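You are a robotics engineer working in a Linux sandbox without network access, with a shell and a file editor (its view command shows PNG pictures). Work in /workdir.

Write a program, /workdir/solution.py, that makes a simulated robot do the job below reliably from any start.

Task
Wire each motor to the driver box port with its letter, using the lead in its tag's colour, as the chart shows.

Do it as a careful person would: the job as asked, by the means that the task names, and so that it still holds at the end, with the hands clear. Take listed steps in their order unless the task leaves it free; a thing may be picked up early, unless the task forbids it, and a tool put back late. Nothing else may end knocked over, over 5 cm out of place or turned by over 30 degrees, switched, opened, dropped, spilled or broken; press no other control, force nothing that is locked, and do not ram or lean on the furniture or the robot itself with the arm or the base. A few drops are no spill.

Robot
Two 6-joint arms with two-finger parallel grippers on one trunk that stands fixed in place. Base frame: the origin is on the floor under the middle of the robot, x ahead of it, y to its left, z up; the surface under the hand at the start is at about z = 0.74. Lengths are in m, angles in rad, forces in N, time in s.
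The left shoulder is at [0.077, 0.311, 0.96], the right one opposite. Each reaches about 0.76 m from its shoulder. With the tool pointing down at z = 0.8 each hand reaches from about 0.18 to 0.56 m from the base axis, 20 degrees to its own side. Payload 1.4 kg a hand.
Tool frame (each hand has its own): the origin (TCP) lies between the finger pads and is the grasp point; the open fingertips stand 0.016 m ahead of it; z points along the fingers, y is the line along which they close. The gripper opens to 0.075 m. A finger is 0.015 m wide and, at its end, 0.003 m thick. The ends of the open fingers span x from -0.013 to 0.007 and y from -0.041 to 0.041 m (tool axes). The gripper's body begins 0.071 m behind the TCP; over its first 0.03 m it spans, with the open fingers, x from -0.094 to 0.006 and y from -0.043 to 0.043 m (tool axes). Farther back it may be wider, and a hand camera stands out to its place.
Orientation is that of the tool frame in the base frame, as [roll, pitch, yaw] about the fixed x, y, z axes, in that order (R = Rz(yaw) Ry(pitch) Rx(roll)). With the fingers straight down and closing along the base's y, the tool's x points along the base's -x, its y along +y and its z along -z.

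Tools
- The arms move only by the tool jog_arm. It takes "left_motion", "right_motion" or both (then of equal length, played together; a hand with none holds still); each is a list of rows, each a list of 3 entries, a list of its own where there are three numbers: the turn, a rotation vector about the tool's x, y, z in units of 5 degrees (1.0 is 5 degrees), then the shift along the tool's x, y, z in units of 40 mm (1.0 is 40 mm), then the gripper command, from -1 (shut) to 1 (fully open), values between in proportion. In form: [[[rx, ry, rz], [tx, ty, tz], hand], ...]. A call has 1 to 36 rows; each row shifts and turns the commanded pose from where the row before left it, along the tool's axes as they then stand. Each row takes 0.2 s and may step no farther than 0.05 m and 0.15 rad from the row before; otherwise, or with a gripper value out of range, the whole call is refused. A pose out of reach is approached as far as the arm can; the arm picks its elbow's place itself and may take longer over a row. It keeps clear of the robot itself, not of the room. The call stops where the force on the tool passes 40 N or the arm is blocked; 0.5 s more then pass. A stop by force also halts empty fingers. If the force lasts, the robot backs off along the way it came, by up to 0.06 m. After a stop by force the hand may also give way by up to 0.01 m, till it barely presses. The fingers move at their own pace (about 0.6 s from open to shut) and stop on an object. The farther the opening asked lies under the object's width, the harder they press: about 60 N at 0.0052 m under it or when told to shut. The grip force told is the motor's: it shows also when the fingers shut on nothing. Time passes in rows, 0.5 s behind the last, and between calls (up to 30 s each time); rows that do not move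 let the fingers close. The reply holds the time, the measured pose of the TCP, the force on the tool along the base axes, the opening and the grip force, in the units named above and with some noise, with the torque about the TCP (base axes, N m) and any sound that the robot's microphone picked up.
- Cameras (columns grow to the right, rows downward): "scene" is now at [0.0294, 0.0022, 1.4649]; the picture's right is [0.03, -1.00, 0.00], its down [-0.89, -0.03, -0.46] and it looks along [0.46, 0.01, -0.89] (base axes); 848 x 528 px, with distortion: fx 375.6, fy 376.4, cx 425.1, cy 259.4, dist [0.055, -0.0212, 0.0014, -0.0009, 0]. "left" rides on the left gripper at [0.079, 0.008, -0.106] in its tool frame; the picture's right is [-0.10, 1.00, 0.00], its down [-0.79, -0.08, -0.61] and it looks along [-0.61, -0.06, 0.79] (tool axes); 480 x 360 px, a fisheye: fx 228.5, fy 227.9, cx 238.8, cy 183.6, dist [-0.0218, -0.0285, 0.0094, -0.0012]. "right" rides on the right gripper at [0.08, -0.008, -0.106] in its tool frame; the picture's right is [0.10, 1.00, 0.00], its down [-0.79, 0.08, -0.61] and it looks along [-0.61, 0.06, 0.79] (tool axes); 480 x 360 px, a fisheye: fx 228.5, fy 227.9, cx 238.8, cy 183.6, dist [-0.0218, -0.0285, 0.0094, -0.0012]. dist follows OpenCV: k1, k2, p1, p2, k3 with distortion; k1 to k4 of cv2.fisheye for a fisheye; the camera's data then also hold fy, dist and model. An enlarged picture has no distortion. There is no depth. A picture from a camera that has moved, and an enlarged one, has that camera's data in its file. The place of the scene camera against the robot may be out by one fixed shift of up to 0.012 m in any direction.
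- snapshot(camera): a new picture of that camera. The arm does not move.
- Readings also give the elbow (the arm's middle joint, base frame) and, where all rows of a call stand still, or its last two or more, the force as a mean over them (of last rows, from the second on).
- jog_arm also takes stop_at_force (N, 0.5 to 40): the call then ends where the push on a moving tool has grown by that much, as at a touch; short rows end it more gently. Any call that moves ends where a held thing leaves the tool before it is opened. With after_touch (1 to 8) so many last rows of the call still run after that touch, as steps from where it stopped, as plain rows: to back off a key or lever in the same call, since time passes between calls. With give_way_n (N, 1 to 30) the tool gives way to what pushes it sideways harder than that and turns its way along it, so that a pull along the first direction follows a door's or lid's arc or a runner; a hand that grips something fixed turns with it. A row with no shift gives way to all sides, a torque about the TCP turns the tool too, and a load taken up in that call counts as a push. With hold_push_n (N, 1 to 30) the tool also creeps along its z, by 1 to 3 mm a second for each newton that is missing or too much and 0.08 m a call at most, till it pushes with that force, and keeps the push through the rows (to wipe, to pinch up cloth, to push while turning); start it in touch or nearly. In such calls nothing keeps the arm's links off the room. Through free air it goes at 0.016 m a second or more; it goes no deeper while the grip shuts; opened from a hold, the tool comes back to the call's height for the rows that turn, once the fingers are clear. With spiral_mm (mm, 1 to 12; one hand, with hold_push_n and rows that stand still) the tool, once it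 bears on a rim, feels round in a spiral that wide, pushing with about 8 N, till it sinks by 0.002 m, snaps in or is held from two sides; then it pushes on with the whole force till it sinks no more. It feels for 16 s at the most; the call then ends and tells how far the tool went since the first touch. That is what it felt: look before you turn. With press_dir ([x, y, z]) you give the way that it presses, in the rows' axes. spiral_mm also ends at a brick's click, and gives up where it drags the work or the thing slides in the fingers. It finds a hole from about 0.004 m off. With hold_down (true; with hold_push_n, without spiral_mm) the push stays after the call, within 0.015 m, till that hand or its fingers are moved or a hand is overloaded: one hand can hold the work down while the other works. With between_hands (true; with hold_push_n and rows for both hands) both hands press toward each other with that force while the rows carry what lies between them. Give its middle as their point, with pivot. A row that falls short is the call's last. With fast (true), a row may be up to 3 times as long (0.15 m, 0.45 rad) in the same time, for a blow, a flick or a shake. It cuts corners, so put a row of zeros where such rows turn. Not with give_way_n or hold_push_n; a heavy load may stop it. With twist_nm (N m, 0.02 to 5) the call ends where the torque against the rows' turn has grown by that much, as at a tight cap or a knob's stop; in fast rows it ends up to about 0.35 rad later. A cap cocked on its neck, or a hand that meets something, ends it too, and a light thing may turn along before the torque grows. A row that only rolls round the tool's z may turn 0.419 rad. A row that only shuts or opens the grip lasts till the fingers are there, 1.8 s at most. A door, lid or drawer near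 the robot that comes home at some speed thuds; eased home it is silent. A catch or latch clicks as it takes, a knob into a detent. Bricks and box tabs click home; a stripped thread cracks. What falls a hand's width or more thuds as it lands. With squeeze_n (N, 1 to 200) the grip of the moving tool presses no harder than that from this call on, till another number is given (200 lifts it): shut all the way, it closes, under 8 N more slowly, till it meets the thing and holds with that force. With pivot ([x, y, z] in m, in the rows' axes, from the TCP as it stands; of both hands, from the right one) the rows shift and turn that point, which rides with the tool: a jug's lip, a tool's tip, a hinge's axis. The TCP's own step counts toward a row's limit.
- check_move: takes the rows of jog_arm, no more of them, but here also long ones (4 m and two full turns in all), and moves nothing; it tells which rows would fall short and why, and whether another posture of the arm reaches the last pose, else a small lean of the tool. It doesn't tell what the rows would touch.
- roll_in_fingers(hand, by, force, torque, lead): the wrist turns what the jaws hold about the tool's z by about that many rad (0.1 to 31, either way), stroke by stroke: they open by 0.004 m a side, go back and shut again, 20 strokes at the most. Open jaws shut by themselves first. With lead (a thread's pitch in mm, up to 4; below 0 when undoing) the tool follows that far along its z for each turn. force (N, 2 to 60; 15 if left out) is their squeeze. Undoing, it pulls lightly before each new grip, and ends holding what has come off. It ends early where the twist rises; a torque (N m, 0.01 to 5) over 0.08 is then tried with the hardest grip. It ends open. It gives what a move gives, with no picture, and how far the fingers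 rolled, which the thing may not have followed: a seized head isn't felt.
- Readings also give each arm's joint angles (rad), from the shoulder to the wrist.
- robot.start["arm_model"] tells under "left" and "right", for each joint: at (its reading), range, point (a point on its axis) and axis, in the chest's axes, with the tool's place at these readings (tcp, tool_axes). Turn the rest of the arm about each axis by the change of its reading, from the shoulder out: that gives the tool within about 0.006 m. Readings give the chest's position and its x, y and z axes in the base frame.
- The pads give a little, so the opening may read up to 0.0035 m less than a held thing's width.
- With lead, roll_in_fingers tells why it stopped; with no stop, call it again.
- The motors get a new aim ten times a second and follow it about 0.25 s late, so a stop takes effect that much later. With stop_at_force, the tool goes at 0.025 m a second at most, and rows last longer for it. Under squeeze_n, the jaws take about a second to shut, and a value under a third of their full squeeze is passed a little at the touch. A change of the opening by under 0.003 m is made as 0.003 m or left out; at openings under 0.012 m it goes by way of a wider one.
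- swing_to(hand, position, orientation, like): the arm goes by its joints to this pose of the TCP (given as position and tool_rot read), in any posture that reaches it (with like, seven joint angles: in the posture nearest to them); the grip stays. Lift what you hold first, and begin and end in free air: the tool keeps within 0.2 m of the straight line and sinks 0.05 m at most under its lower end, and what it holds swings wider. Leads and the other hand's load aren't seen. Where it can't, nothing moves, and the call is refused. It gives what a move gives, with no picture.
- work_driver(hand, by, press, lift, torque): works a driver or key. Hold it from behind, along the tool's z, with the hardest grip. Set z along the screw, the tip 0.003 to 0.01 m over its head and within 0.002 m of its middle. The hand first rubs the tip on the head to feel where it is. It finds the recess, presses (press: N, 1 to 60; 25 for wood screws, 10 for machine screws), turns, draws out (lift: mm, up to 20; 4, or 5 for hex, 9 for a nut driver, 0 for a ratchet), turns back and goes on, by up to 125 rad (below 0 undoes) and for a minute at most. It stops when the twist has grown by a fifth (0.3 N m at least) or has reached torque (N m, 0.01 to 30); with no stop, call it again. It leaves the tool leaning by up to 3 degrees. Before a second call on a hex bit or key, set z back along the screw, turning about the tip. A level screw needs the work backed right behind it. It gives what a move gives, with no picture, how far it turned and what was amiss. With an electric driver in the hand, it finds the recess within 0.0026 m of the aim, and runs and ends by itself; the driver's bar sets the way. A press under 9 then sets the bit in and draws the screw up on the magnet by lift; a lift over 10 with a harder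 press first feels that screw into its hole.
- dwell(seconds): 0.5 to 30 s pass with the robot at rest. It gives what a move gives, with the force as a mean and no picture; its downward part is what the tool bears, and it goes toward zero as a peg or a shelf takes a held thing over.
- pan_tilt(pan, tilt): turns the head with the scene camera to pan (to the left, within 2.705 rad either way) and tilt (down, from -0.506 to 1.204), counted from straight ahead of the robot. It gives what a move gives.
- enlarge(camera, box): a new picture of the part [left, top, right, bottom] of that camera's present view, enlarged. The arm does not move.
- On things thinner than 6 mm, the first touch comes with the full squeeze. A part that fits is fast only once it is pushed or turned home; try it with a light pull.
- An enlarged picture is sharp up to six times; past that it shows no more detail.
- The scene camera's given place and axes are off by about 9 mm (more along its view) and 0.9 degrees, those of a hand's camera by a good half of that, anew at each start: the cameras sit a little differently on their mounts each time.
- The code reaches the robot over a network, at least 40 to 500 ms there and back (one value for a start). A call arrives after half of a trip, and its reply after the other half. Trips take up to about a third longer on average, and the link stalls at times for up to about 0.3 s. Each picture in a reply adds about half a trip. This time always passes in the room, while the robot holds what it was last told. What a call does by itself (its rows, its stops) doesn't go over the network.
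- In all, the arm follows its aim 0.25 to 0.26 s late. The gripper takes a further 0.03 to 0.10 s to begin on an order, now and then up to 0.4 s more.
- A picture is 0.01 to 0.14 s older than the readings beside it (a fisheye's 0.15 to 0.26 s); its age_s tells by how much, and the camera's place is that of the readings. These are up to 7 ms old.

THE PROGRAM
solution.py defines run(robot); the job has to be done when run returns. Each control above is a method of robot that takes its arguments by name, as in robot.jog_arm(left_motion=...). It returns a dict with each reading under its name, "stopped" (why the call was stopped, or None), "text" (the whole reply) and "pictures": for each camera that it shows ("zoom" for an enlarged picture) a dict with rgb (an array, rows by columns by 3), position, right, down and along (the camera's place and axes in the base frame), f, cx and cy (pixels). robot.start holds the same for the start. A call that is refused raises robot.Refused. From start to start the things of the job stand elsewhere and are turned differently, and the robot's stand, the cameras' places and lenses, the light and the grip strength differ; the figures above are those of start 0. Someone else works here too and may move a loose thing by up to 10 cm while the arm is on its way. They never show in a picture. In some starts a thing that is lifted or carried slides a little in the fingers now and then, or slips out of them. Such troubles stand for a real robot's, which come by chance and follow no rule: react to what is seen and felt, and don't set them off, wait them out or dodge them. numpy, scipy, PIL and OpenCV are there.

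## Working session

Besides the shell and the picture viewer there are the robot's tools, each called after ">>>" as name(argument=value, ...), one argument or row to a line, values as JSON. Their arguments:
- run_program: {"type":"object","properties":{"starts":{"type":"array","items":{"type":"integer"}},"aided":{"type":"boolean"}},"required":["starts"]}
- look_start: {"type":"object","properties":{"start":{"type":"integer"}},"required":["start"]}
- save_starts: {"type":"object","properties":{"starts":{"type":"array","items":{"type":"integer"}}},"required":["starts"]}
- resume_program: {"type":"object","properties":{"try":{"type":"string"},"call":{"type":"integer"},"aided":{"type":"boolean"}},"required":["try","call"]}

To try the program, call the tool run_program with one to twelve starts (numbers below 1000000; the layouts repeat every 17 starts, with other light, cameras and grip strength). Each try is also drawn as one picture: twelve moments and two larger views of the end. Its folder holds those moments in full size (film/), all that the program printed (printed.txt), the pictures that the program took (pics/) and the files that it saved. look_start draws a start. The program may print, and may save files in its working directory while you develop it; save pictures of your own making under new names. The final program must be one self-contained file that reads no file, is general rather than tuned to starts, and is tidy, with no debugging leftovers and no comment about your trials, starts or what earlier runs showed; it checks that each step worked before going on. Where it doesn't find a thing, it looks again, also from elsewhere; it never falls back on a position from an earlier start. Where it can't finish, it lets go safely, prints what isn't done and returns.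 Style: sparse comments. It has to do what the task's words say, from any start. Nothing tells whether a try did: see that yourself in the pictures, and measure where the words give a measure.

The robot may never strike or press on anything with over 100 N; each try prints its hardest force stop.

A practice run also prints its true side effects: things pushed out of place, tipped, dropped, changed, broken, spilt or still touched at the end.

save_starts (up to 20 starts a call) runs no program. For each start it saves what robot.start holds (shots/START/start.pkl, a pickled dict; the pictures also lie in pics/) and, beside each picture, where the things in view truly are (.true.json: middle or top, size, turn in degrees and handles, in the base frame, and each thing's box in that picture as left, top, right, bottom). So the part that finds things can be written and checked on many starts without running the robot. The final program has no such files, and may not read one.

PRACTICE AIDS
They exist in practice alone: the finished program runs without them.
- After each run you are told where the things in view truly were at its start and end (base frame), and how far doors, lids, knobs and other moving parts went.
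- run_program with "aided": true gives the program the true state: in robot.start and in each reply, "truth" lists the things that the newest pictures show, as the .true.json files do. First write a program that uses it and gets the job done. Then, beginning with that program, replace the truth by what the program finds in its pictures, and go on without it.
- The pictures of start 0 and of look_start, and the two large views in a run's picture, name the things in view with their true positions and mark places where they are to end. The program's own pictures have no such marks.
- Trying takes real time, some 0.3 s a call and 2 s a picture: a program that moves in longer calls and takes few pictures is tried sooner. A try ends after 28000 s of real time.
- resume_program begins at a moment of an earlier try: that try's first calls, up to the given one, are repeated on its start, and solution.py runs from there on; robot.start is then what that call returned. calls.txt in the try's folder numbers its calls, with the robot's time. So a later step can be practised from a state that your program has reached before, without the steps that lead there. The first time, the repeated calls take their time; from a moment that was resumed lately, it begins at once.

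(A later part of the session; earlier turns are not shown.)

>>> run_program(
  starts=[7],
  aided=true,
)

```text
start 7: the program ran to its end; ended at 2 s after 7 calls; force stops 0; side effects: none; picture: runs/002_start7/film.png
truly, at the start (base frame, m): red lead middle [0.573, -0.321, 0.743]; red plug middle [0.676, -0.314, 0.746], turned -103.0 degrees; red plug middle [0.663, -0.373, 0.746], turned -103.0 degrees; yellow lead middle [0.412, 0.503, 0.743]; yellow plug middle [0.512, 0.474, 0.746], turned -123.0 degrees; yellow plug middle [0.479, 0.424, 0.746], turned -123.0 degrees; green lead middle [0.424, -0.5, 0.743]; green plug middle [0.524, -0.474, 0.746], turned -59.0 degrees; green plug middle [0.493, -0.423, 0.746], turned -59.0 degrees; blue lead middle [0.58, 0.343, 0.743]; blue plug middle [0.677, 0.308, 0.746], turned -93.0 degrees; blue plug middle [0.681, 0.368, 0.746], turned -93.0 degrees
truly, at the end (base frame, m): red lead middle [0.573, -0.321, 0.743]; red plug middle [0.676, -0.314, 0.746], turned -103.0 degrees; red plug middle [0.663, -0.373, 0.746], turned -103.0 degrees; yellow lead middle [0.412, 0.503, 0.743]; yellow plug middle [0.512, 0.474, 0.746], turned -123.0 degrees; yellow plug middle [0.479, 0.424, 0.746], turned -123.0 degrees; green lead middle [0.424, -0.5, 0.743]; green plug middle [0.524, -0.474, 0.746], turned -59.0 degrees; green plug middle [0.493, -0.423, 0.746], turned -59.0 degrees; blue lead middle [0.58, 0.343, 0.743]; blue plug middle [0.677, 0.308, 0.746], turned -93.0 degrees; blue plug middle [0.681, 0.368, 0.746], turned -93.0 degrees
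25, 1.4766]), 'right': array([ 0.0286, -0.9996,  0.    ]), 'down': array([-0.8099, -0.0232, -0.5861]), 'along': array([ 0.5859,  0.0168, -0.8102]), 'f': 4651.0, 'cx': 1539.6, 'cy': 227.3, 'age_s': 0.108, 'rgb': (527, 848, 3)}
10.56 times; it has an f, cx and cy of its own
zoom {'position': array([0.0415, 0.0025, 1.4766]), 'right': array([ 0.0286, -0.9996,  0.    ]), 'down': array([-0.8099, -0.0232, -0.5861]), 'along': array([ 0.5859,  0.0168, -0.8102]), 'f': 4170.9, 'cx': 583.2, 'cy': 257.4, 'age_s': 0.081, 'rgb': (527, 848, 3)}
dict_keys(['stopped', 'text', '10.56 times; it has an f, cx and cy of its own', 'truth', 'pictures'])
[{'name': 'red lead', 'centre': [0.573, -0.321, 0.743], 'corners': [[0.644, -0.368, 0.746], [0.658, -0.31, 0.746], [0.521, -0.283, 0.742], [0.512, -0.326, 0.742]], 'top_z': 0.746}, {'name': 'red plug', 'centre': [0.676, -0.314, 0.746], 'size': [0.016, 0.013, 0.042], 'yaw': -103.0, 'tilt': 90, 'foot_top_z': [0.74, 0.753]}, {'name': 'red plug', 'centre': [0.663, -0.373, 0.746], 'size': [0.016, 0.013, 0.042], 'yaw': -103.0, 'tilt': 90, 'foot_top_z': [0.74, 0.753]}, {'name': 'yellow lead', 'centre': [0.412, 0.503, 0.743], 'corners': [[0.463, 0.435, 0.746], [0.496, 0.485, 0.746], [0.373, 0.553, 0.742], [0.349, 0.515, 0.742]], 'top_z': 0.746}, {'name': 'yellow plug', 'centre': [0.512, 0.474, 0.746], 'size': [0.016, 0.013, 0.042], 'yaw': -123.0, 'tilt': 90, 'foot_top_z': [0.74, 0.753]}, {'name': 'yellow plug', 'centre': [0.479, 0.424, 0.746], 'size': [0.016, 0.013, 0.042], 'yaw': -123.0, 'tilt': 90, 'foot_top_z': [0.74, 0.753]}, {'name': 'green lead', 'centre': [0.424, -0.5, 0.743], 'corners': [[0.387, -0.55, 0.742], [0.508, -0.484, 0.746], [0.477, -0.432, 0.746], [0.365, -0.51, 0.742]], 'top_z': 0.746}, {'name': 'green plug', 'centre': [0.524, -0.474,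 0.746], 'size': [0.016, 0.013, 0.042], 'yaw': -59.0, 'tilt': 90, 'foot_top_z': [0.74, 0.753]}, {'name': 'green plug', 'centre': [0.493, -0.423, 0.746], 'size': [0.016, 0.013, 0.042], 'yaw': -59.0, 'tilt': 90, 'foot_top_z': [0.74, 0.753]}, {'name': 'blue lead', 'centre': [0.58, 0.343, 0.743], 'corners': [[0.658, 0.309, 0.746], [0.662, 0.369, 0.746], [0.516, 0.364, 0.742], [0.518, 0.326, 0.742]], 'top_z': 0.746}, {'name': 'blue plug', 'centre': [0.677, 0.308, 0.746], 'size': [0.016, 0.013, 0.042], 'yaw': -93.0, 'tilt': 90, 'foot_top_z': [0.74, 0.753]}, {'name': 'blue plug', 'centre': [0.681, 0.368, 0.746], 'size': [0.016, 0.013, 0.042], 'yaw': -93.0, 'tilt': 90, 'foot_top_z': [0.74, 0.753]}]
```

```bash
cd /workdir; ls -R runs/002_start7; cat runs/002_start7/calls.txt; head -c 1500 runs/002_start7/printed.txt; cat > mont.py <<'EOF'
import sys
from PIL import Image, ImageDraw
def mont(files,out,cols=2,w=None,crop=None):
    ims=[Image.open(f).convert('RGB') for f in files]
    if crop: ims=[i.crop(crop) for i in ims]
    w=w or max(i.width for i in ims)
    ims=[i.resize((w,int(i.height*w/i.width)),Image.LANCZOS) for i in ims]
    h=max(i.height for i in ims)
    rows=(len(ims)+cols-1)//cols
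    W=Image.new('RGB',(w*cols,h*rows))
    for k,(i,f) in enumerate(zip(ims,files)):
        ImageDraw.Draw(i).text((2,2),f.split('/')[-1],fill=(255,255,0))
        W.paste(i,((k%cols)*w,(k//cols)*h))
    W.save(out)
if __name__=='__main__':
    a=sys.argv[1:]
    crop=None
    if a[0].startswith('crop='):
        crop=[int(x) for x in a[0][5:].split(',')]; a=a[1:]
    mont(a[3:],a[0],int(a[1]),int(a[2]),crop)
EOF
python3 mont.py tmp/a.png 2 700 $(ls runs/002_start7/pics/*zoom*.png | head -6)
```

```text
runs/002_start7:
calls.txt
film
film.png
pics
printed.txt
solution.py

runs/002_start7/film:
00_0s.png
01_0s.png
02_0s.png
03_0s.png
04_0s.png
05_0s.png
06_2s.png
07_2s.png
08_2s.png
09_2s.png
10_2s.png
11_2s.png

runs/002_start7/pics:
000_left.json
000_left.png
000_right.json
000_right.png
000_scene.json
000_scene.png
001_zoom.json
001_zoom.png
002_zoom.json
002_zoom.png
003_zoom.json
003_zoom.png
004_zoom.json
004_zoom.png
005_zoom.json
005_zoom.png
006_zoom.json
006_zoom.png
007_zoom.json
007_zoom.png
1 0.1 s enlarge
2 0.3 s enlarge
3 0.5 s enlarge
4 0.8 s enlarge
5 1.0 s enlarge
6 1.2 s enlarge
7 1.5 s enlarge
['Refused', 'start']
6.60 times; it has an f, cx and cy of its own
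zoom {'position': array([0.0415, 0.0025, 1.4766]), 'right': array([ 0.0287, -0.9996,  0.    ]), 'down': array([-0.8099, -0.0232, -0.5861]), 'along': array([ 0.5859,  0.0168, -0.8102]), 'f': 2606.8, 'cx': 917.2, 'cy': 292.5, 'age_s': 0.078, 'rgb': (527, 848, 3)}
6.60 times; it has an f, cx and cy of its own
zoom {'position': array([0.0415, 0.0025, 1.4766]), 'right': array([ 0.0287, -0.9996,  0.    ]), 'down': array([-0.8099, -0.0232, -0.5861]), 'along': array([ 0.5859,  0.0168, -0.8102]), 'f': 2606.8, 'cx': 391.5, 'cy': 292.5, 'age_s': 0.088, 'rgb': (527, 848, 3)}
6.60 times; it has an f, cx and cy of its own
zoom {'position': array([0.0415, 0.0025, 1.4766]), 'right': array([ 0.0287, -0.9996,  0.    ]), 'down': array([-0.8099, -0.0232, -0.5861]), 'along': array([ 0.5859,  0.0168, -0.8102]), 'f': 2606.8, 'cx': -134.4, 'cy': 292.5, 'age_s': 0.108, 'rgb': (527, 848, 3)}
10.62 times; it has an f, cx and cy of its own
zoom {'position': array([0.0415, 0.0025, 1.4766]), 'right': array([ 0.0286, -0.9996,  0.    ]), 'down': array([-0.8099, -0.0232, -0.5861]), 'along': array([ 0.5859,  0.0168, -0.8102]), 'f': 4191.2, 'cx': 1846.7, 'cy': 626.6, 'age_s': 0.094, 'rgb': (527, 848, 3)}
10.69 times; it has an f, cx and cy of its own
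zoom {'position': array([0.0415, 0.0025, 1.4766]), 'right': array([ 0.0286, -0.9996,  0.    ]), 'down': array([-0.8099, -0.0232, -0.5861]), 'along': array([ 0.5859,  0.0168, -0.8102]), 'f': 4218.6,
```

View /workdir/tmp/a.png

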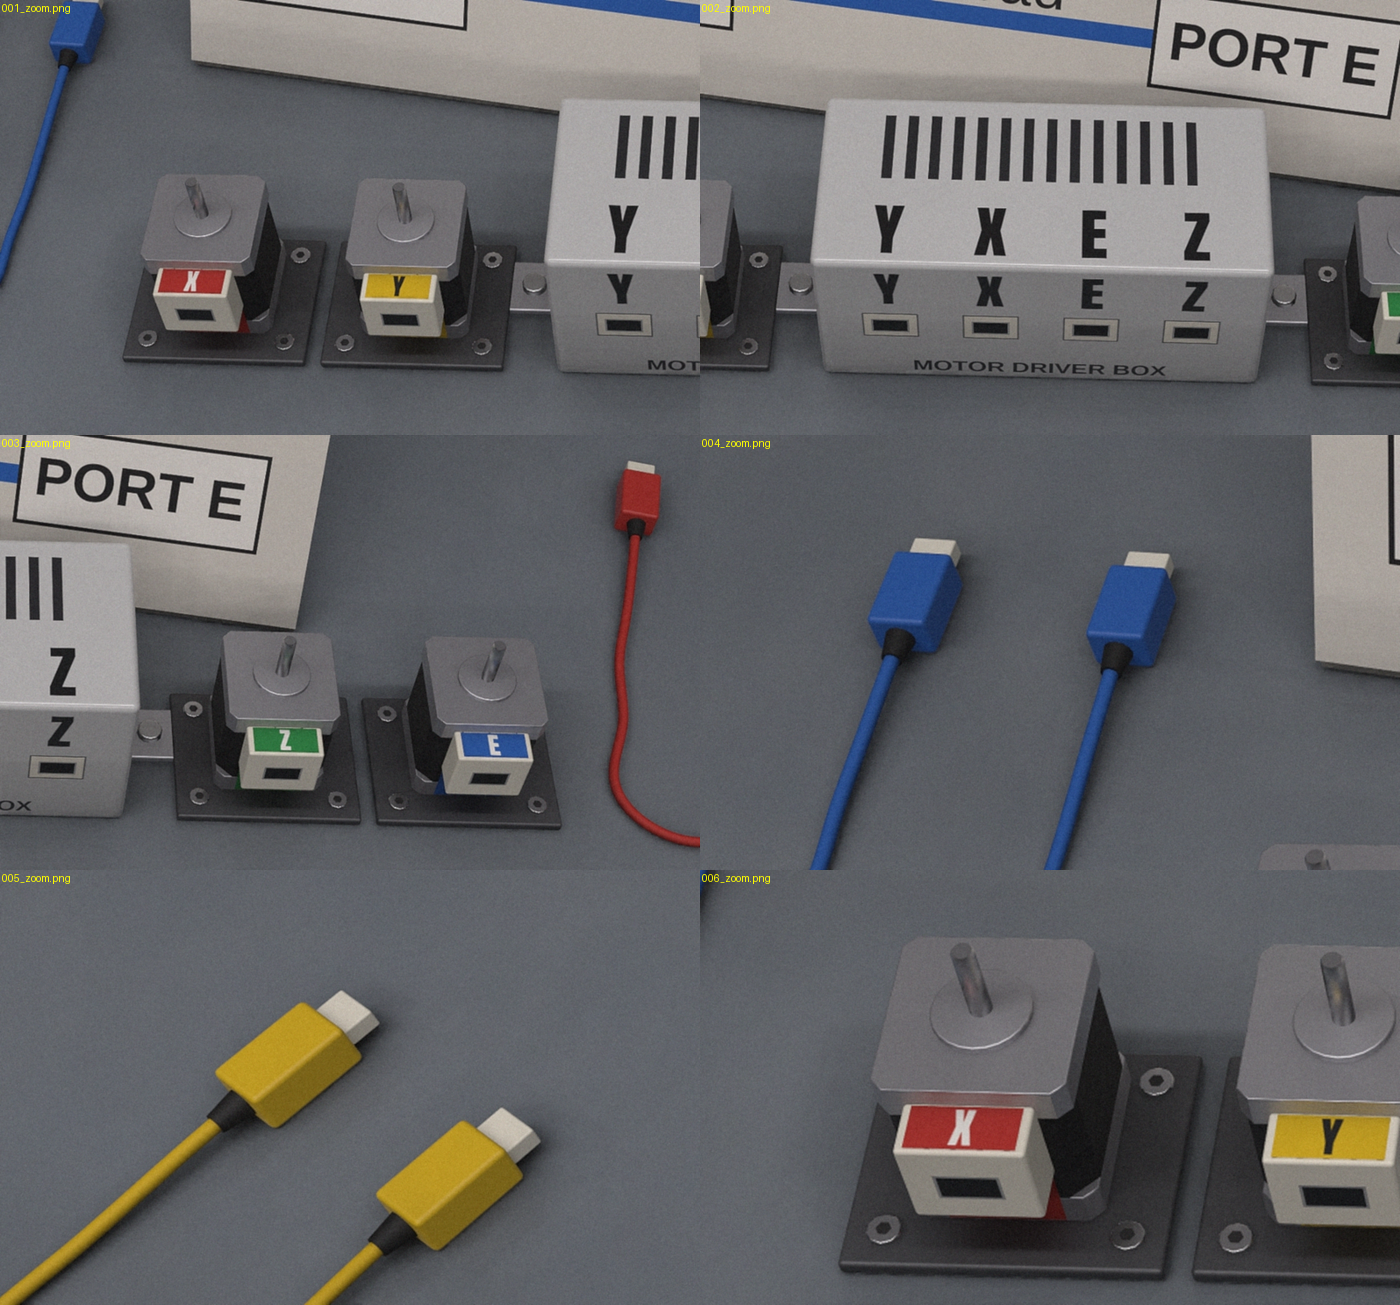

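```bash
cd /workdir; cat > geo.py <<'EOF'
import json, numpy as np, cv2
from PIL import Image
def load(path):
    d=json.load(open(path[:-4]+'.json'))
    d={k:(np.array(v) if isinstance(v,list) else v) for k,v in d.items()}
    d['rgb']=np.array(Image.open(path).convert('RGB'))
    return d
def ray(p,u,v):
    x=(u-p['cx'])/p['f']; y=(v-p['cy'])/p.get('fy',p['f'])
    if p.get('model')=='radial':
        x,y=cv2.undistortPoints(np.array([[[x,y]]]),np.eye(3),p['dist'])[0,0]
    elif p.get('model')=='fisheye':
        x,y=cv2.fisheye.undistortPoints(np.array([[[x,y]]]),np.eye(3),p['dist'])[0,0]
    return p['along']+x*p['right']+y*p['down']
def onz(p,u,v,z):
    d=ray(p,u,v); return p['position']+d*(z-p['position'][2])/d[2]
def onx(p,u,v,x):
    d=ray(p,u,v); return p['position']+d*(x-p['position'][0])/d[0]
EOF
python3 - <<'EOF'
from geo import *
np.set_printoptions(precision=4,suppress=True)
s=848/700
p=load('runs/002_start7/pics/002_zoom.png')
a=onz(p,(826-700)*s,373*s,0.74); b=onz(p,(1257-700)*s,381*s,0.74); print(a,b)
x=(a[0]+b[0])/2
for u,v in ((890,325),(990,327),(1091,329),(1191,332),(812,263),(1273,272)):
    print(onx(p,(u-700)*s,v*s,x))
print(onz(p,(828-700)*s,100*s,0.80))
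p=load('runs/002_start7/pics/001_zoom.png')
for u,v in ((123,361),(307,365),(321,366),(507,370),(326,242)): print(onz(p,u*s,v*s,0.74))
for u,v in ((192,317),(400,320)): print(onx(p,u*s,v*s,x))
p=load('runs/002_start7/pics/003_zoom.png')
for u,v in ((281,773),(489,778)): print(onx(p,u*s,(v-435)*s,x))
import json
t=[t for t in json.load(open('shots/7/pics/000_scene.true.json'))['things'] if t['name']=='blue plug']
print(t)
p=load('runs/002_start7/pics/004_zoom.png')
for u,v in ((868,620),(925,622),(903,550),(955,552),(913,539),(955,540)): print(onz(p,(u-700)*s,(v-435)*s,0.753))
EOF
python3 - <<'EOF'
import pickle
for s in range(17):
    d=pickle.load(open(f'/workdir/shots/{s}/start.pkl','rb'))
    print(s,d['chest position'],d['head pan, tilt'],d['left_position'],d['right_position'],d['pictures']['scene']['position'],d['pictures']['scene']['f'],d['pictures']['left']['f'])
EOF
```

```text
[0.5062 0.0956 0.74  ] [ 0.5074 -0.0785  0.74  ]
[0.5068 0.068  0.7753]
[0.5068 0.0288 0.7756]
[ 0.5068 -0.0106  0.7759]
[ 0.5068 -0.0497  0.7755]
[0.5068 0.0953 0.8162]
[ 0.5068 -0.0777  0.8174]
[0.5996 0.0981 0.8   ]
[0.5069 0.2735 0.74  ]
[0.5071 0.1985 0.74  ]
[0.5068 0.1928 0.74  ]
[0.507  0.1172 0.74  ]
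[0.5687 0.1998 0.74  ]
[0.5068 0.2382 0.7737]
[0.5068 0.1559 0.7751]
[ 0.5068 -0.137   0.775 ]
[ 0.5068 -0.2177  0.775 ]
[{'name': 'blue plug', 'centre': [0.677, 0.308, 0.746], 'size': [0.016, 0.013, 0.042], 'yaw': -93.0, 'tilt': 90, 'foot_top_z': [0.74, 0.753], 'box': [294, 213, 305, 228]}, {'name': 'blue plug', 'centre': [0.681, 0.368, 0.746], 'size': [0.016, 0.013, 0.042], 'yaw': -93.0, 'tilt': 90, 'foot_top_z': [0.74, 0.753], 'box': [268, 212, 280, 226]}]
[0.6677 0.3969 0.753 ]
[0.6674 0.3809 0.753 ]
[0.694  0.3938 0.753 ]
[0.6937 0.379  0.753 ]
[0.6982 0.392  0.753 ]
[0.6982 0.3801 0.753 ]
0 [0.0001, 0.0, 0.96] [0.03, 1.087] [0.2594, 0.463, 0.9863] [0.2935, -0.1587, 1.0201] [0.0294 0.0022 1.4649] 375.6 228.5
1 [-0.0002, -0.0, 0.9601] [-0.133, 1.121] [0.257, 0.0909, 1.0152] [0.298, -0.1512, 0.9877] [ 0.0258 -0.0097  1.4626] 331.9 228.5
2 [0.0001, -0.0002, 0.96] [-0.115, 1.047] [0.3147, 0.1073, 0.988] [0.3061, -0.1336, 1.0174] [ 0.0325 -0.0091  1.4681] 387.2 228.5
3 [-0.0, 0.0002, 0.9602] [-0.185, 0.993] [0.2885, 0.4197, 0.9857] [0.2247, -0.5043, 1.0132] [ 0.0362 -0.0153  1.4724] 429.6 228.5
4 [-0.0001, -0.0, 0.9599] [-0.094, 1.11] [0.3179, 0.108, 0.9874] [0.2825, -0.1779, 1.0333] [ 0.0271 -0.0069  1.4632] 399.3 228.5
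5 [0.0, -0.0, 0.9601] [0.126, 1.025] [0.2588, 0.4617, 0.9842] [0.2607, -0.461, 1.0224] [0.0344 0.0101 1.4699] 324.4 228.5
6 [0.0002, -0.0, 0.9599] [0.0, 0.881] [0.2638, 0.4649, 0.9875] [0.2606, -0.4627, 0.9855] [0.0463 0.     1.4823] 317.9 228.5
7 [-0.0, 0.0001, 0.9602] [0.028, 0.944] [0.2607, 0.4632, 0.9861] [0.2626, -0.4645, 0.986] [0.0415 0.0025 1.4766] 394.8 228.5
8 [-0.0001, 0.0, 0.96] [0.281, 1.086] [0.3292, 0.2157, 0.9879] [0.292, -0.4146, 0.9856] [0.0267 0.0211 1.4652] 332.5 228.5
9 [-0.0, 0.0, 0.9601] [0.101, 1.011] [0.329, 0.2098, 0.9879] [0.2895, -0.4209, 0.9852] [0.0357 0.0083 1.4711] 352.6 228.5
10 [0.0, 0.0001, 0.9599] [-0.131, 1.045] [0.2903, 0.4147, 0.9835] [0.3299, -0.2163, 0.9875] [ 0.0326 -0.0103  1.4683] 413.1 228.5
11 [-0.0001, 0.0001, 0.96] [0.028, 1.19] [0.2631, 0.4616, 0.9898] [0.3013, -0.1428, 0.9875] [0.0198 0.0019 1.4577] 337.5 228.5
12 [-0.0002, 0.0, 0.9599] [-0.002, 1.094] [0.3005, 0.1437, 1.018] [0.3169, -0.1083, 0.9872] [ 2.8900e-02 -1.0000e-04  1.4645e+00] 336.7 228.5
13 [-0.0001, -0.0, 0.96] [-0.056, 1.049] [0.2518, 0.1039, 1.0174] [0.293, -0.1592, 0.9878] [ 0.0327 -0.0045  1.4679] 434.9 228.5
14 [0.0, -0.0, 0.96] [-0.04, 1.068] [0.2624, 0.4646, 0.9861] [0.2969, -0.1512, 0.9872] [ 0.0311 -0.003   1.4664] 410.0 228.5
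15 [0.0001, 0.0, 0.9601] [-0.059, 0.827] [0.2619, 0.46, 1.0249] [0.261, -0.4645, 0.9855] [ 0.0499 -0.0057  1.4874] 397.8 228.5
16 [0.0002, -0.0001, 0.96] [0.026, 1.044] [0.2769, 0.4394, 0.9849] [0.2399, -0.4846, 1.0285] [0.0333 0.002  1.4685] 420.6 228.5
```

```bash
cd /workdir; cat > kin.py <<'EOF'
import numpy as np, pickle
from scipy.spatial.transform import Rotation as Rot
class Kin:
    def __init__(s,m):
        s.m=m; s.idx=[0,1,3,4,5,6]
        s.at=np.array(m['at'])[s.idx]; s.pt=np.array(m['point'])[s.idx]+[0,0,0.96]; s.ax=np.array(m['axis'])[s.idx]
        s.ax/=np.linalg.norm(s.ax,axis=1)[:,None]
        s.rng=np.array(m['range'])[s.idx]; s.tcp=np.array(m['tcp'])+[0,0,0.96]; s.R=np.array(m['tool_axes']).T
    def fk(s,q):
        R=np.eye(3); t=np.zeros(3); P=[];A=[]
        for i in range(6):
            P.append(R@s.pt[i]+t); A.append(R@s.ax[i])
            r=Rot.from_rotvec(s.ax[i]*(q[i]-s.at[i])).as_matrix()
            t=t+R@(s.pt[i]-r@s.pt[i]); R=R@r
        return R@s.tcp+t,R@s.R,np.array(P),np.array(A)
    def ik(s,p,R,q=None):
        q=np.array(s.at if q is None else q,float)
        for it in range(100):
            t,r,P,A=s.fk(q)
            e=np.r_[p-t,0.3*Rot.from_matrix(R@r.T).as_rotvec()]
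            if np.linalg.norm(e)<2e-4: break
            J=np.vstack([np.cross(A,t-P).T,0.3*A.T])
            dq=J.T@np.linalg.solve(J@J.T+1e-4*np.eye(6),e)
            dq*=min(1,0.4/np.abs(dq).max())
            q=np.clip(q+dq,s.rng[:,0]+0.03,s.rng[:,1]-0.03)
        return q,np.linalg.norm(e)
def toolR(yaw,tilt):
    return Rot.from_euler('z',yaw).as_matrix()@Rot.from_euler('y',-tilt).as_matrix()@np.diag([-1.,1,-1])
EOF
python3 - <<'EOF'
from kin import *
np.set_printoptions(precision=2,suppress=True)
d=pickle.load(open('shots/0/start.pkl','rb'))
k=Kin(d['arm_model']['left'])
print(np.array(d['arm_model']['left']['tool_axes']))
print(toolR(0,0.4))
for tilt in (0,15,25,35):
    print('tilt',tilt)
    for x in (0.45,0.5,0.55,0.6,0.65,0.7,0.75):
        row=''
        for y in np.arange(0.6,-0.4,-0.05):
            q,e=k.ik(np.array([x,y,0.775]),toolR(0,np.radians(tilt)))
            row+=' %4.2f'%q[2] if e<1e-3 else '  -- '
        print(x,row)
print(np.arange(0.6,-0.4,-0.05))
for p in ([0.48,0.24,0.775],[0.48,0,0.775],[0.48,-0.2,0.775],[0.7,0.35,0.75],[0.25,0.2,0.75],[0.3,0.0,0.75]):
    print(p,k.ik(np.array(p),toolR(0,np.radians(25))))
EOF
```

```text
[[-1.   -0.    0.01]
 [ 0.    1.    0.02]
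 [-0.01  0.02 -1.  ]]
[[-0.92  0.    0.39]
 [ 0.    1.    0.  ]
 [-0.39  0.   -0.92]]
tilt 0
0.45  0.54 0.95 1.17 1.32 1.42 1.48 1.50 1.48 1.42 1.32 1.17 0.95 0.54  --   --   --   --   --   --   -- 
0.5   --   --  0.63 0.88 1.02 1.09 1.12 1.10 1.02 0.88 0.63  --   --   --   --   --   --   --   --   -- 
0.55   --   --   --   --   --   --  0.24  --   --   --   --   --   --   --   --   --   --   --   --   -- 
0.6   --   --   --   --   --   --   --   --   --   --   --   --   --   --   --   --   --   --   --   -- 
0.65   --   --   --   --   --   --   --   --   --   --   --   --   --   --   --   --   --   --   --   -- 
0.7   --   --   --   --   --   --   --   --   --   --   --   --   --   --   --   --   --   --   --   -- 
0.75   --   --   --   --   --   --   --   --   --   --   --   --   --   --   --   --   --   --   --   -- 
tilt 15
0.45  1.18 1.41 1.58 1.71 1.79 1.85 1.86 1.85 1.79 1.71 1.58 1.41 1.18 0.85  --   --   --   --   --   -- 
0.5  0.75 1.07 1.27 1.41 1.51 1.56 1.58 1.56 1.51 1.41 1.27 1.07 0.75  --   --   --   --   --   --   -- 
0.55   --  0.34 0.82 1.02 1.14 1.21 1.23 1.21 1.14 1.02 0.82 0.34  --   --   --   --   --   --   --   -- 
0.6   --   --   --   --  0.46 0.64 0.68 0.64 0.46  --   --   --   --   --   --   --   --   --   --   -- 
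0.65   --   --   --   --   --   --   --   --   --   --   --   --   --   --   --   --   --   --   --   -- 
0.7   --   --   --   --   --   --   --   --   --   --   --   --   --   --   --   --   --   --   --   -- 
0.75   --   --   --   --   --   --   --   --   --   --   --   --   --   --   --   --   --   --   --   -- 
tilt 25
0.45  1.44 1.64 1.80 1.92 2.01 2.06 2.08 2.06 2.01 1.92 1.80 1.64 1.44 1.17 0.76  --   --   --   --   -- 
0.5  1.14 1.37 1.54 1.67 1.76 1.81 1.83 1.81 1.76 1.67 1.54 1.37 1.14 0.79  --   --   --   --   --   -- 
0.55  0.66 1.01 1.22 1.37 1.46 1.52 1.54 1.52 1.46 1.37 1.22 1.01 0.66  --   --   --   --   --   --   -- 
0.6   --   --  0.73 0.95 1.08 1.15 1.17 1.15 1.08 0.95 0.73  --   --   --   --   --   --   --   --   -- 
0.65   --   --   --   --   --  0.46 0.53 0.46  --   --   --   --   --   --   --   --   --   --   --   -- 
0.7   --   --   --   --   --   --   --   --   --   --   --   --   --   --   --   --   --   --   --   -- 
0.75   --   --   --   --   --   --   --   --   --   --   --   --   --   --   --   --   --   --   --   -- 
tilt 35
0.45  1.64 1.83 1.99 2.11 2.20 2.26 2.28 2.26 2.20 2.11 1.99 1.83 1.64 1.40 1.09 0.50  --   --   --   -- 
0.5  1.41 1.61 1.77 1.89 1.97 2.03 2.04 2.03 1.97 1.89 1.77 1.61 1.41 1.14 0.71  --   --   --   --   -- 
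0.55  1.10 1.33 1.50 1.63 1.71 1.77 1.78 1.77 1.72 1.63 1.50 1.33 1.10 0.72  --   --   --   --   --   -- 
0.6  0.55 0.95 1.17 1.31 1.41 1.46 1.48 1.46 1.41 1.31 1.17 0.95 0.55  --   --   --   --   --   --   -- 
0.65   --   --  0.60 0.86 1.00 1.07 1.10 1.07 1.00 0.86 0.60  --   --   --   --   --   --   --   --   -- 
0.7   --   --   --   --   --   --   --   --   --   --   --   --   --   --   --   --   --   --   --   -- 
0.75   --   --   --   --   --   --   --   --   --   --   --   --   --   --   --   --   --   --   --   -- 
[ 0.6   0.55  0.5   0.45  0.4   0.35  0.3   0.25  0.2   0.15  0.1   0.05
 -0.   -0.05 -0.1  -0.15 -0.2  -0.25 -0.3  -0.35]
[0.48, 0.24, 0.775] (array([0.15, 0.61, 1.91, 0.19, 1.64, 0.14]), np.float64(5.484512209589556e-06))
[0.48, 0, 0.775] (array([0.66, 0.95, 1.27, 0.57, 1.83, 0.61]), np.float64(0.0001493283548433816))
[0.48, -0.2, 0.775] (array([0.91, 1.53, 0.13, 1.15, 1.91, 0.85]), np.float64(0.07509428118662564))
[0.7, 0.35, 0.75] (array([-0.08,  1.35,  0.6 ,  0.71,  1.54, -0.07]), np.float64(0.0386300454235619))
[0.25, 0.2, 0.75] (array([ 0.56,  0.16,  2.82, -0.22,  1.8 ,  0.52]), np.float64(0.00019464957701435166))
[0.3, 0.0, 0.75] (array([0.96, 0.62, 2.  , 0.25, 1.92, 0.91]), np.float64(1.3179472859701946e-05))
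```

```bash
cd /workdir; python3 - <<'EOF'
from geo import *
from kin import *
np.set_printoptions(precision=3,suppress=True)
px=[(431,240),(1258-848,228),(422,778-528),(1266-848,787-528),(422,1284-1056),(1297-848,1305-1056),(427,304),(1277-848,283),(437,768-528),(1256-848,780-528),(437,1302-1056),(1287-848,1253-1056),(424,240),(1265-848,260),(410,765-528),(1258-848,872-528),(457,1314-1056)]
for s,(u,v) in enumerate(px):
    p=load(f'shots/{s}/pics/000_scene.png')
    print(s,onz(p,u,v,0.74))
d=pickle.load(open('shots/0/start.pkl','rb'))
k=Kin(d['arm_model']['left'])
for tilt in (20,30,35,40,45,50):
    row=''
    for y in (0.3,0.2,0.1,0,-0.1):
        for x in np.arange(0.8,0.2,-0.005):
            q,e=k.ik(np.array([x,y,0.748]),toolR(0,np.radians(tilt)))
            if e<1e-3 and q[2]>0.4: break
        row+=' %.3f'%x
    print(tilt,row)
EOF
```

```text
0 [0.459 0.001 0.74 ]
1 [ 0.464 -0.03   0.74 ]
2 [ 0.474 -0.054  0.74 ]
3 [ 0.509 -0.089  0.74 ]
4 [ 0.458 -0.041  0.74 ]
5 [0.515 0.006 0.74 ]
6 [ 0.502 -0.005  0.74 ]
7 [0.51  0.007 0.74 ]
8 [0.457 0.114 0.74 ]
9 [0.509 0.099 0.74 ]
10 [ 0.48  -0.094  0.74 ]
11 [ 0.473 -0.02   0.74 ]
12 [0.457 0.002 0.74 ]
13 [ 0.45  -0.013  0.74 ]
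14 [0.484 0.01  0.74 ]
15 [0.494 0.    0.74 ]
16 [ 0.463 -0.051  0.74 ]
20  0.630 0.625 0.595 0.540 0.455
30  0.675 0.665 0.635 0.585 0.500
35  0.695 0.685 0.655 0.605 0.520
40  0.715 0.705 0.675 0.625 0.540
45  0.730 0.720 0.695 0.645 0.560
50  0.750 0.740 0.710 0.660 0.580
```

```bash
cd /workdir; cat > solution.py <<'EOF'
import numpy as np, time, os
from scipy.spatial.transform import Rotation as Rot
np.set_printoptions(precision=4,suppress=True,linewidth=200)
def toolR(yaw,tilt):
    return Rot.from_euler('z',yaw).as_matrix()@Rot.from_euler('y',-tilt).as_matrix()@np.diag([-1.,1,-1])
class Arm:
    def __init__(s,robot,name):
        s.robot=robot; s.name=name; s.read(robot.start); s.cp,s.cR=s.p.copy(),s.R.copy(); s.g=1
    def read(s,r):
        s.r=r; s.p=np.array(r[s.name+'_position']); s.R=Rot.from_euler('xyz',r[s.name+'_tool_rot']).as_matrix()
    def move(s,p,R,step=0.03,rest=0,**kw):
        rv=Rot.from_matrix(s.cR.T@R).as_rotvec(); d=np.array(p)-s.cp
        n=int(max(1,np.ceil(np.linalg.norm(d)/step),np.ceil(np.linalg.norm(rv)/0.12)))
        rows=[];Rk=s.cR
        for i in range(n):
            rows.append([list(rv/n/np.radians(5)),list(Rk.T@d/n/0.04),s.g]); Rk=Rk@Rot.from_rotvec(rv/n).as_matrix()
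        rows+=[[[0,0,0],[0,0,0],s.g]]*rest
        t=time.time()
        r=s.robot.jog_arm(**{s.name+'_motion':rows},**kw)
        s.cp,s.cR=np.array(p),R; s.read(r)
        print('t %.1f wall %.1f'%(r['time_s'],time.time()-t),'cmd',s.cp,'err mm',np.round((s.p-s.cp)*1000,1),'deg',np.round(np.degrees(Rot.from_matrix(s.R@s.cR.T).as_rotvec()),2),'F',r[s.name+'_contact_force'],r['stopped'],list(r['pictures']))
        return r
def run(robot):
    a=Arm(robot,'right')
    R=toolR(0,np.radians(30))
    r=a.move([0.40,-0.15,0.9],R); print(r['text'])
    p=np.array([0.44,-0.15,0.79])
    a.move(p,R)
    a.move(p,R)
    a.move(p,R,rest=3)
    for k in range(6):
        p=p+[0,0.001,0]; a.move(p,R)
    for k in range(6):
        p=p+[0,-0.001,0]; a.move(p,R)
    for k in range(6):
        p=p+[0,0,0.001]; a.move(p,R)
    for k in range(6):
        p=p+[0,0,-0.001]; a.move(p,R)
    t=time.time()
    r=robot.enlarge(camera='right',box=[180,120,300,210]); print(time.time()-t, r['text'])
    t=time.time()
    r=robot.dwell(seconds=0.5); print(time.time()-t, r['text'])
    t=time.time()
    r=robot.snapshot(camera='right'); print(time.time()-t, r['text'])
    print(os.getcwd(), os.listdir('.'))
EOF
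```

```text
(no output)
```

>>> run_program(
  starts=[7],
)

```text
start 7: the program ran to its end; ended at 29 s after 31 calls; force stops 0; side effects: none; picture: runs/003_start7/film.png
truly, at the start (base frame, m): red lead middle [0.573, -0.321, 0.743]; red plug middle [0.676, -0.314, 0.746], turned -103.0 degrees; red plug middle [0.663, -0.373, 0.746], turned -103.0 degrees; yellow lead middle [0.412, 0.503, 0.743]; yellow plug middle [0.512, 0.474, 0.746], turned -123.0 degrees; yellow plug middle [0.479, 0.424, 0.746], turned -123.0 degrees; green lead middle [0.424, -0.5, 0.743]; green plug middle [0.524, -0.474, 0.746], turned -59.0 degrees; green plug middle [0.493, -0.423, 0.746], turned -59.0 degrees; blue lead middle [0.58, 0.343, 0.743]; blue plug middle [0.677, 0.308, 0.746], turned -93.0 degrees; blue plug middle [0.681, 0.368, 0.746], turned -93.0 degrees
truly, at the end (base frame, m): red lead middle [0.573, -0.321, 0.743]; red plug middle [0.676, -0.314, 0.746], turned -103.0 degrees; red plug middle [0.663, -0.373, 0.746], turned -103.0 degrees; yellow lead middle [0.412, 0.503, 0.743]; yellow plug middle [0.512, 0.474, 0.746], turned -123.0 degrees; yellow plug middle [0.479, 0.424, 0.746], turned -123.0 degrees; green lead middle [0.424, -0.5, 0.743]; green plug middle [0.524, -0.474, 0.746], turned -59.0 degrees; green plug middle [0.493, -0.423, 0.746], turned -59.0 degrees; blue lead middle [0.58, 0.343, 0.743]; blue plug middle [0.677, 0.308, 0.746], turned -93.0 degrees; blue plug middle [0.681, 0.368, 0.746], turned -93.0 degrees; wiring chart middle [0.728, 0.034, 0.873], turned -98.0 degrees
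15  0.79] err mm [ 0.4  0.7 -0.2] deg [-0.28  0.21 -0.25] F [1.0, 1.4, -0.9] None []
t 17.9 wall 0.4 cmd [ 0.44  -0.15   0.791] err mm [ 0.4  0.7 -1.3] deg [-0.28  0.21 -0.25] F [1.4, 0.6, -2.2] None []
t 18.8 wall 0.4 cmd [ 0.44  -0.15   0.792] err mm [ 0.4  0.  -1.2] deg [-0.28  0.09 -0.25] F [5.6, 3.8, -3.3] None []
t 19.6 wall 0.4 cmd [ 0.44  -0.15   0.793] err mm [-0.7  0.  -2.9] deg [-0.43  0.32 -0.27] F [0.2, 1.6, -0.6] None []
t 20.4 wall 0.3 cmd [ 0.44  -0.15   0.794] err mm [-0.9  0.  -3.5] deg [-0.43  0.38 -0.27] F [0.3, 0.1, -1.2] None []
t 21.2 wall 0.4 cmd [ 0.44  -0.15   0.795] err mm [-0.8 -0.2 -3.5] deg [-0.43  0.38 -0.27] F [2.2, 0.9, -3.5] None []
t 22.1 wall 0.4 cmd [ 0.44  -0.15   0.796] err mm [-1.  -0.2 -4.1] deg [-0.43  0.38 -0.27] F [0.9, 1.2, -0.7] None []
t 22.9 wall 0.8 cmd [ 0.44  -0.15   0.795] err mm [-1.  -0.2 -3.2] deg [-0.43  0.38 -0.27] F [1.1, 1.1, -0.7] None []
t 23.9 wall 0.4 cmd [ 0.44  -0.15   0.794] err mm [-0.7 -0.7 -2.2] deg [-0.43  0.38 -0.27] F [0.8, 1.9, -0.6] None []
t 24.7 wall 0.4 cmd [ 0.44  -0.15   0.793] err mm [-0.7 -0.4 -1.2] deg [-0.43  0.38 -0.27] F [-0.6, 0.8, 0.1] None []
t 25.6 wall 0.4 cmd [ 0.44  -0.15   0.792] err mm [ 0.1 -0.7 -0.1] deg [-0.33  0.21 -0.15] F [0.2, 0.8, 0.6] None []
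t 26.4 wall 1.6 cmd [ 0.44  -0.15   0.791] err mm [0.2 0.  1.1] deg [-0.33  0.09 -0.15] F [1.0, 0.0, 1.1] None []
t 27.2 wall 0.4 cmd [ 0.44 -0.15  0.79] err mm [1.  0.  2.2] deg [-0.28 -0.14 -0.25] F [0.1, 0.2, 1.1] None []
1.0908334255218506 3.79 times; it has an f, cx and cy of its own
0.650855541229248 time_s: 28.6
left_position: [0.2607, 0.4633, 0.9862]
left_tool_rot: [3.124, -0.008, -3.14]
left_contact_force: [-0.8, -0.2, 0.1]
left_mean force: [-0.19, 0.02, -0.03]
left_ft_torque: [0.03, -0.03, 0.02]
left_gripper_width: 0.075
left_grip_force: 0.0
left_joint angles: [-0.578, 0.082, 0.0, 1.717, 1.34, 1.59, -0.578]
left_elbow: [0.095, 0.323, 1.2229]
right_position: [0.4409, -0.15, 0.7921]
right_tool_rot: [-3.136, 0.526, 3.14]
right_contact_force: [-0.2, 0.5, 0.4]
right_mean force: [0.19, 0.36, 0.75]
right_ft_torque: [-0.03, 0.0, -0.03]
right_gripper_width: 0.075
right_grip_force: 0.0
right_joint angles: [0.422, 0.497, 0.0, 2.046, 0.117, 1.782, 0.374]
right_elbow: [0.1929, -0.24, 1.1922]
chest position: [-0.0, 0.0001, 0.9602]
chest axes: [[1.0, 0.0, 0.0], [0.0, 1.0, 0.0], [0.0, 0.0, 1.0]]
head pan, tilt: [0.028, 0.944]
0.6764552593231201 taken
/workdir/runs/003_start7 ['.link', 'solution.py', 'printed.txt', 'pics']
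```

```bash
cd /workdir; cat runs/*3_start7/printed.txt; ls runs/*3_start7/pics | tail -8
```

```text
t 3.0 wall 1.4 cmd [ 0.4  -0.15  0.9 ] err mm [-1.7 -2.1  0. ] deg [-0.03  0.55  0.19] F [-5.1, -3.3, 0.3] None []
time_s: 3.0
left_position: [0.2606, 0.4633, 0.9861]
left_tool_rot: [3.126, -0.008, -3.14]
left_contact_force: [-0.3, 0.2, -0.1]
left_ft_torque: [0.03, -0.03, 0.0]
left_gripper_width: 0.075
left_grip_force: 0.0
left_joint angles: [-0.578, 0.082, 0.0, 1.717, 1.34, 1.59, -0.578]
left_elbow: [0.095, 0.323, 1.2229]
right_position: [0.3983, -0.1521, 0.9]
right_tool_rot: [-3.141, 0.514, -3.138]
right_contact_force: [-5.1, -3.3, 0.3]
right_ft_torque: [-0.06, 0.1, 0.08]
right_gripper_width: 0.075
right_grip_force: 0.0
right_joint angles: [0.464, 0.152, 0.0, 2.018, 0.503, 1.792, 0.408]
right_elbow: [0.114, -0.2729, 1.221]
right joints allow a turn about the tool's z of: [1.571, -2.618]
chest position: [-0.0, 0.0001, 0.9602]
chest axes: [[1.0, 0.0, 0.0], [0.0, 1.0, 0.0], [0.0, 0.0, 1.0]]
head pan, tilt: [0.028, 0.944]
t 4.5 wall 0.6 cmd [ 0.44 -0.15  0.79] err mm [-1.1 -0.8  0.5] deg [-0.38  0.32 -0.31] F [-2.2, 0.0, 2.6] None []
t 5.3 wall 0.4 cmd [ 0.44 -0.15  0.79] err mm [-0.7 -0.6  0.5] deg [-0.33  0.21 -0.28] F [-2.0, -0.8, 1.2] None []
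t 6.7 wall 0.9 cmd [ 0.44 -0.15  0.79] err mm [-0.7 -0.6  0.6] deg [-0.33  0.21 -0.28] F [-1.3, -0.3, 0.8] None []
t 7.6 wall 0.4 cmd [ 0.44  -0.149  0.79 ] err mm [-0.8 -1.1  0.9] deg [-0.33  0.21 -0.15] F [-1.0, 0.0, 0.4] None []
t 8.6 wall 0.4 cmd [ 0.44  -0.148  0.79 ] err mm [-0.8 -2.   0.9] deg [-0.33  0.21 -0.15] F [-1.2, -0.1, 1.0] None []
t 9.4 wall 0.4 cmd [ 0.44  -0.147  0.79 ] err mm [-0.2 -1.8  0.7] deg [-0.38  0.21 -0.13] F [-1.2, -1.7, 1.0] None []
t 10.3 wall 0.4 cmd [ 0.44  -0.146  0.79 ] err mm [-0.3 -1.8  0.7] deg [-0.28  0.09 -0.07] F [-1.4, -1.3, 0.8] None []
t 11.1 wall 0.4 cmd [ 0.44  -0.145  0.79 ] err mm [-0.7 -1.5  0.8] deg [-0.28  0.09 -0.07] F [-1.7, -1.2, -0.2] None []
t 12.0 wall 0.8 cmd [ 0.44  -0.144  0.79 ] err mm [ 0.1 -0.7  1.6] deg [-0.08 -0.02 -0.07] F [4.8, 2.1, -1.4] None []
t 12.8 wall 0.4 cmd [ 0.44  -0.145  0.79 ] err mm [ 0.6 -0.7  0.9] deg [-0.08 -0.02 -0.07] F [-1.3, -0.3, 0.0] None []
t 13.7 wall 0.4 cmd [ 0.44  -0.146  0.79 ] err mm [ 1.2 -0.7  1.3] deg [-0.08  0.03 -0.25] F [-0.4, 0.9, -2.9] None []
t 14.5 wall 0.5 cmd [ 0.44  -0.147  0.79 ] err mm [0.5 0.4 0.8] deg [-0.18  0.09 -0.19] F [0.6, 0.4, 0.1] None []
t 15.4 wall 0.4 cmd [ 0.44  -0.148  0.79 ] err mm [0.5 1.4 0.8] deg [-0.18  0.09 -0.19] F [1.0, 0.1, 0.3] None []
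t 16.2 wall 0.4 cmd [ 0.44  -0.149  0.79 ] err mm [ 0.2  0.5 -0.1] deg [-0.28  0.21 -0.25] F [-0.7, 0.0, 0.9] None []
t 17.1 wall 0.7 cmd [ 0.44 -0.15  0.79] err mm [ 0.4  0.7 -0.2] deg [-0.28  0.21 -0.25] F [1.0, 1.4, -0.9] None []
t 17.9 wall 0.4 cmd [ 0.44  -0.15   0.791] err mm [ 0.4  0.7 -1.3] deg [-0.28  0.21 -0.25] F [1.4, 0.6, -2.2] None []
t 18.8 wall 0.4 cmd [ 0.44  -0.15   0.792] err mm [ 0.4  0.  -1.2] deg [-0.28  0.09 -0.25] F [5.6, 3.8, -3.3] None []
t 19.6 wall 0.4 cmd [ 0.44  -0.15   0.793] err mm [-0.7  0.  -2.9] deg [-0.43  0.32 -0.27] F [0.2, 1.6, -0.6] None []
t 20.4 wall 0.3 cmd [ 0.44  -0.15   0.794] err mm [-0.9  0.  -3.5] deg [-0.43  0.38 -0.27] F [0.3, 0.1, -1.2] None []
t 21.2 wall 0.4 cmd [ 0.44  -0.15   0.795] err mm [-0.8 -0.2 -3.5] deg [-0.43  0.38 -0.27] F [2.2, 0.9, -3.5] None []
t 22.1 wall 0.4 cmd [ 0.44  -0.15   0.796] err mm [-1.  -0.2 -4.1] deg [-0.43  0.38 -0.27] F [0.9, 1.2, -0.7] None []
t 22.9 wall 0.8 cmd [ 0.44  -0.15   0.795] err mm [-1.  -0.2 -3.2] deg [-0.43  0.38 -0.27] F [1.1, 1.1, -0.7] None []
t 23.9 wall 0.4 cmd [ 0.44  -0.15   0.794] err mm [-0.7 -0.7 -2.2] deg [-0.43  0.38 -0.27] F [0.8, 1.9, -0.6] None []
t 24.7 wall 0.4 cmd [ 0.44  -0.15   0.793] err mm [-0.7 -0.4 -1.2] deg [-0.43  0.38 -0.27] F [-0.6, 0.8, 0.1] None []
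t 25.6 wall 0.4 cmd [ 0.44  -0.15   0.792] err mm [ 0.1 -0.7 -0.1] deg [-0.33  0.21 -0.15] F [0.2, 0.8, 0.6] None []
t 26.4 wall 1.6 cmd [ 0.44  -0.15   0.791] err mm [0.2 0.  1.1] deg [-0.33  0.09 -0.15] F [1.0, 0.0, 1.1] None []
t 27.2 wall 0.4 cmd [ 0.44 -0.15  0.79] err mm [1.  0.  2.2] deg [-0.28 -0.14 -0.25] F [0.1, 0.2, 1.1] None []
1.0908334255218506 3.79 times; it has an f, cx and cy of its own
0.650855541229248 time_s: 28.6
left_position: [0.2607, 0.4633, 0.9862]
left_tool_rot: [3.124, -0.008, -3.14]
left_contact_force: [-0.8, -0.2, 0.1]
left_mean force: [-0.19, 0.02, -0.03]
left_ft_torque: [0.03, -0.03, 0.02]
left_gripper_width: 0.075
left_grip_force: 0.0
left_joint angles: [-0.578, 0.082, 0.0, 1.717, 1.34, 1.59, -0.578]
left_elbow: [0.095, 0.323, 1.2229]
right_position: [0.4409, -0.15, 0.7921]
right_tool_rot: [-3.136, 0.526, 3.14]
right_contact_force: [-0.2, 0.5, 0.4]
right_mean force: [0.19, 0.36, 0.75]
right_ft_torque: [-0.03, 0.0, -0.03]
right_gripper_width: 0.075
right_grip_force: 0.0
right_joint angles: [0.422, 0.497, 0.0, 2.046, 0.117, 1.782, 0.374]
right_elbow: [0.1929, -0.24, 1.1922]
chest position: [-0.0, 0.0001, 0.9602]
chest axes: [[1.0, 0.0, 0.0], [0.0, 1.0, 0.0], [0.0, 0.0, 1.0]]
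head pan, tilt: [0.028, 0.944]
0.6764552593231201 taken
/workdir/runs/003_start7 ['.link', 'solution.py', 'printed.txt', 'pics']
000_right.json
000_right.png
000_scene.json
000_scene.png
034_zoom.json
034_zoom.png
036_right.json
036_right.png
```

```bash
cd /workdir; python3 mont.py tmp/a.png 2 800 runs/003_start7/pics/036_right.png runs/003_start7/pics/034_zoom.png; cat runs/003_start7/pics/034_zoom.json; echo;  cat runs/003_start7/pics/036_right.json; python3 -c "
from PIL import Image; print(Image.open('runs/003_start7/pics/034_zoom.png').size)"
```

```text
{"position": [0.317, -0.1576, 0.8448], "right": [-0.0815, 0.9953, -0.0538], "down": [0.3758, 0.0807, 0.9232], "along": [0.9231, 0.055, -0.3807], "f": 865.1, "cx": 234.9, "cy": 315.9, "age_s": 0.196}
{"position": [0.3169, -0.1576, 0.8448], "right": [-0.0815, 0.9953, -0.0539], "down": [0.3759, 0.0807, 0.9231], "along": [0.923, 0.0549, -0.3808], "f": 228.5, "cx": 238.8, "cy": 183.6, "fy": 227.9, "dist": [-0.0218, -0.0285, 0.0094, -0.0012], "model": "fisheye", "age_s": 0.193}(480, 480)
```

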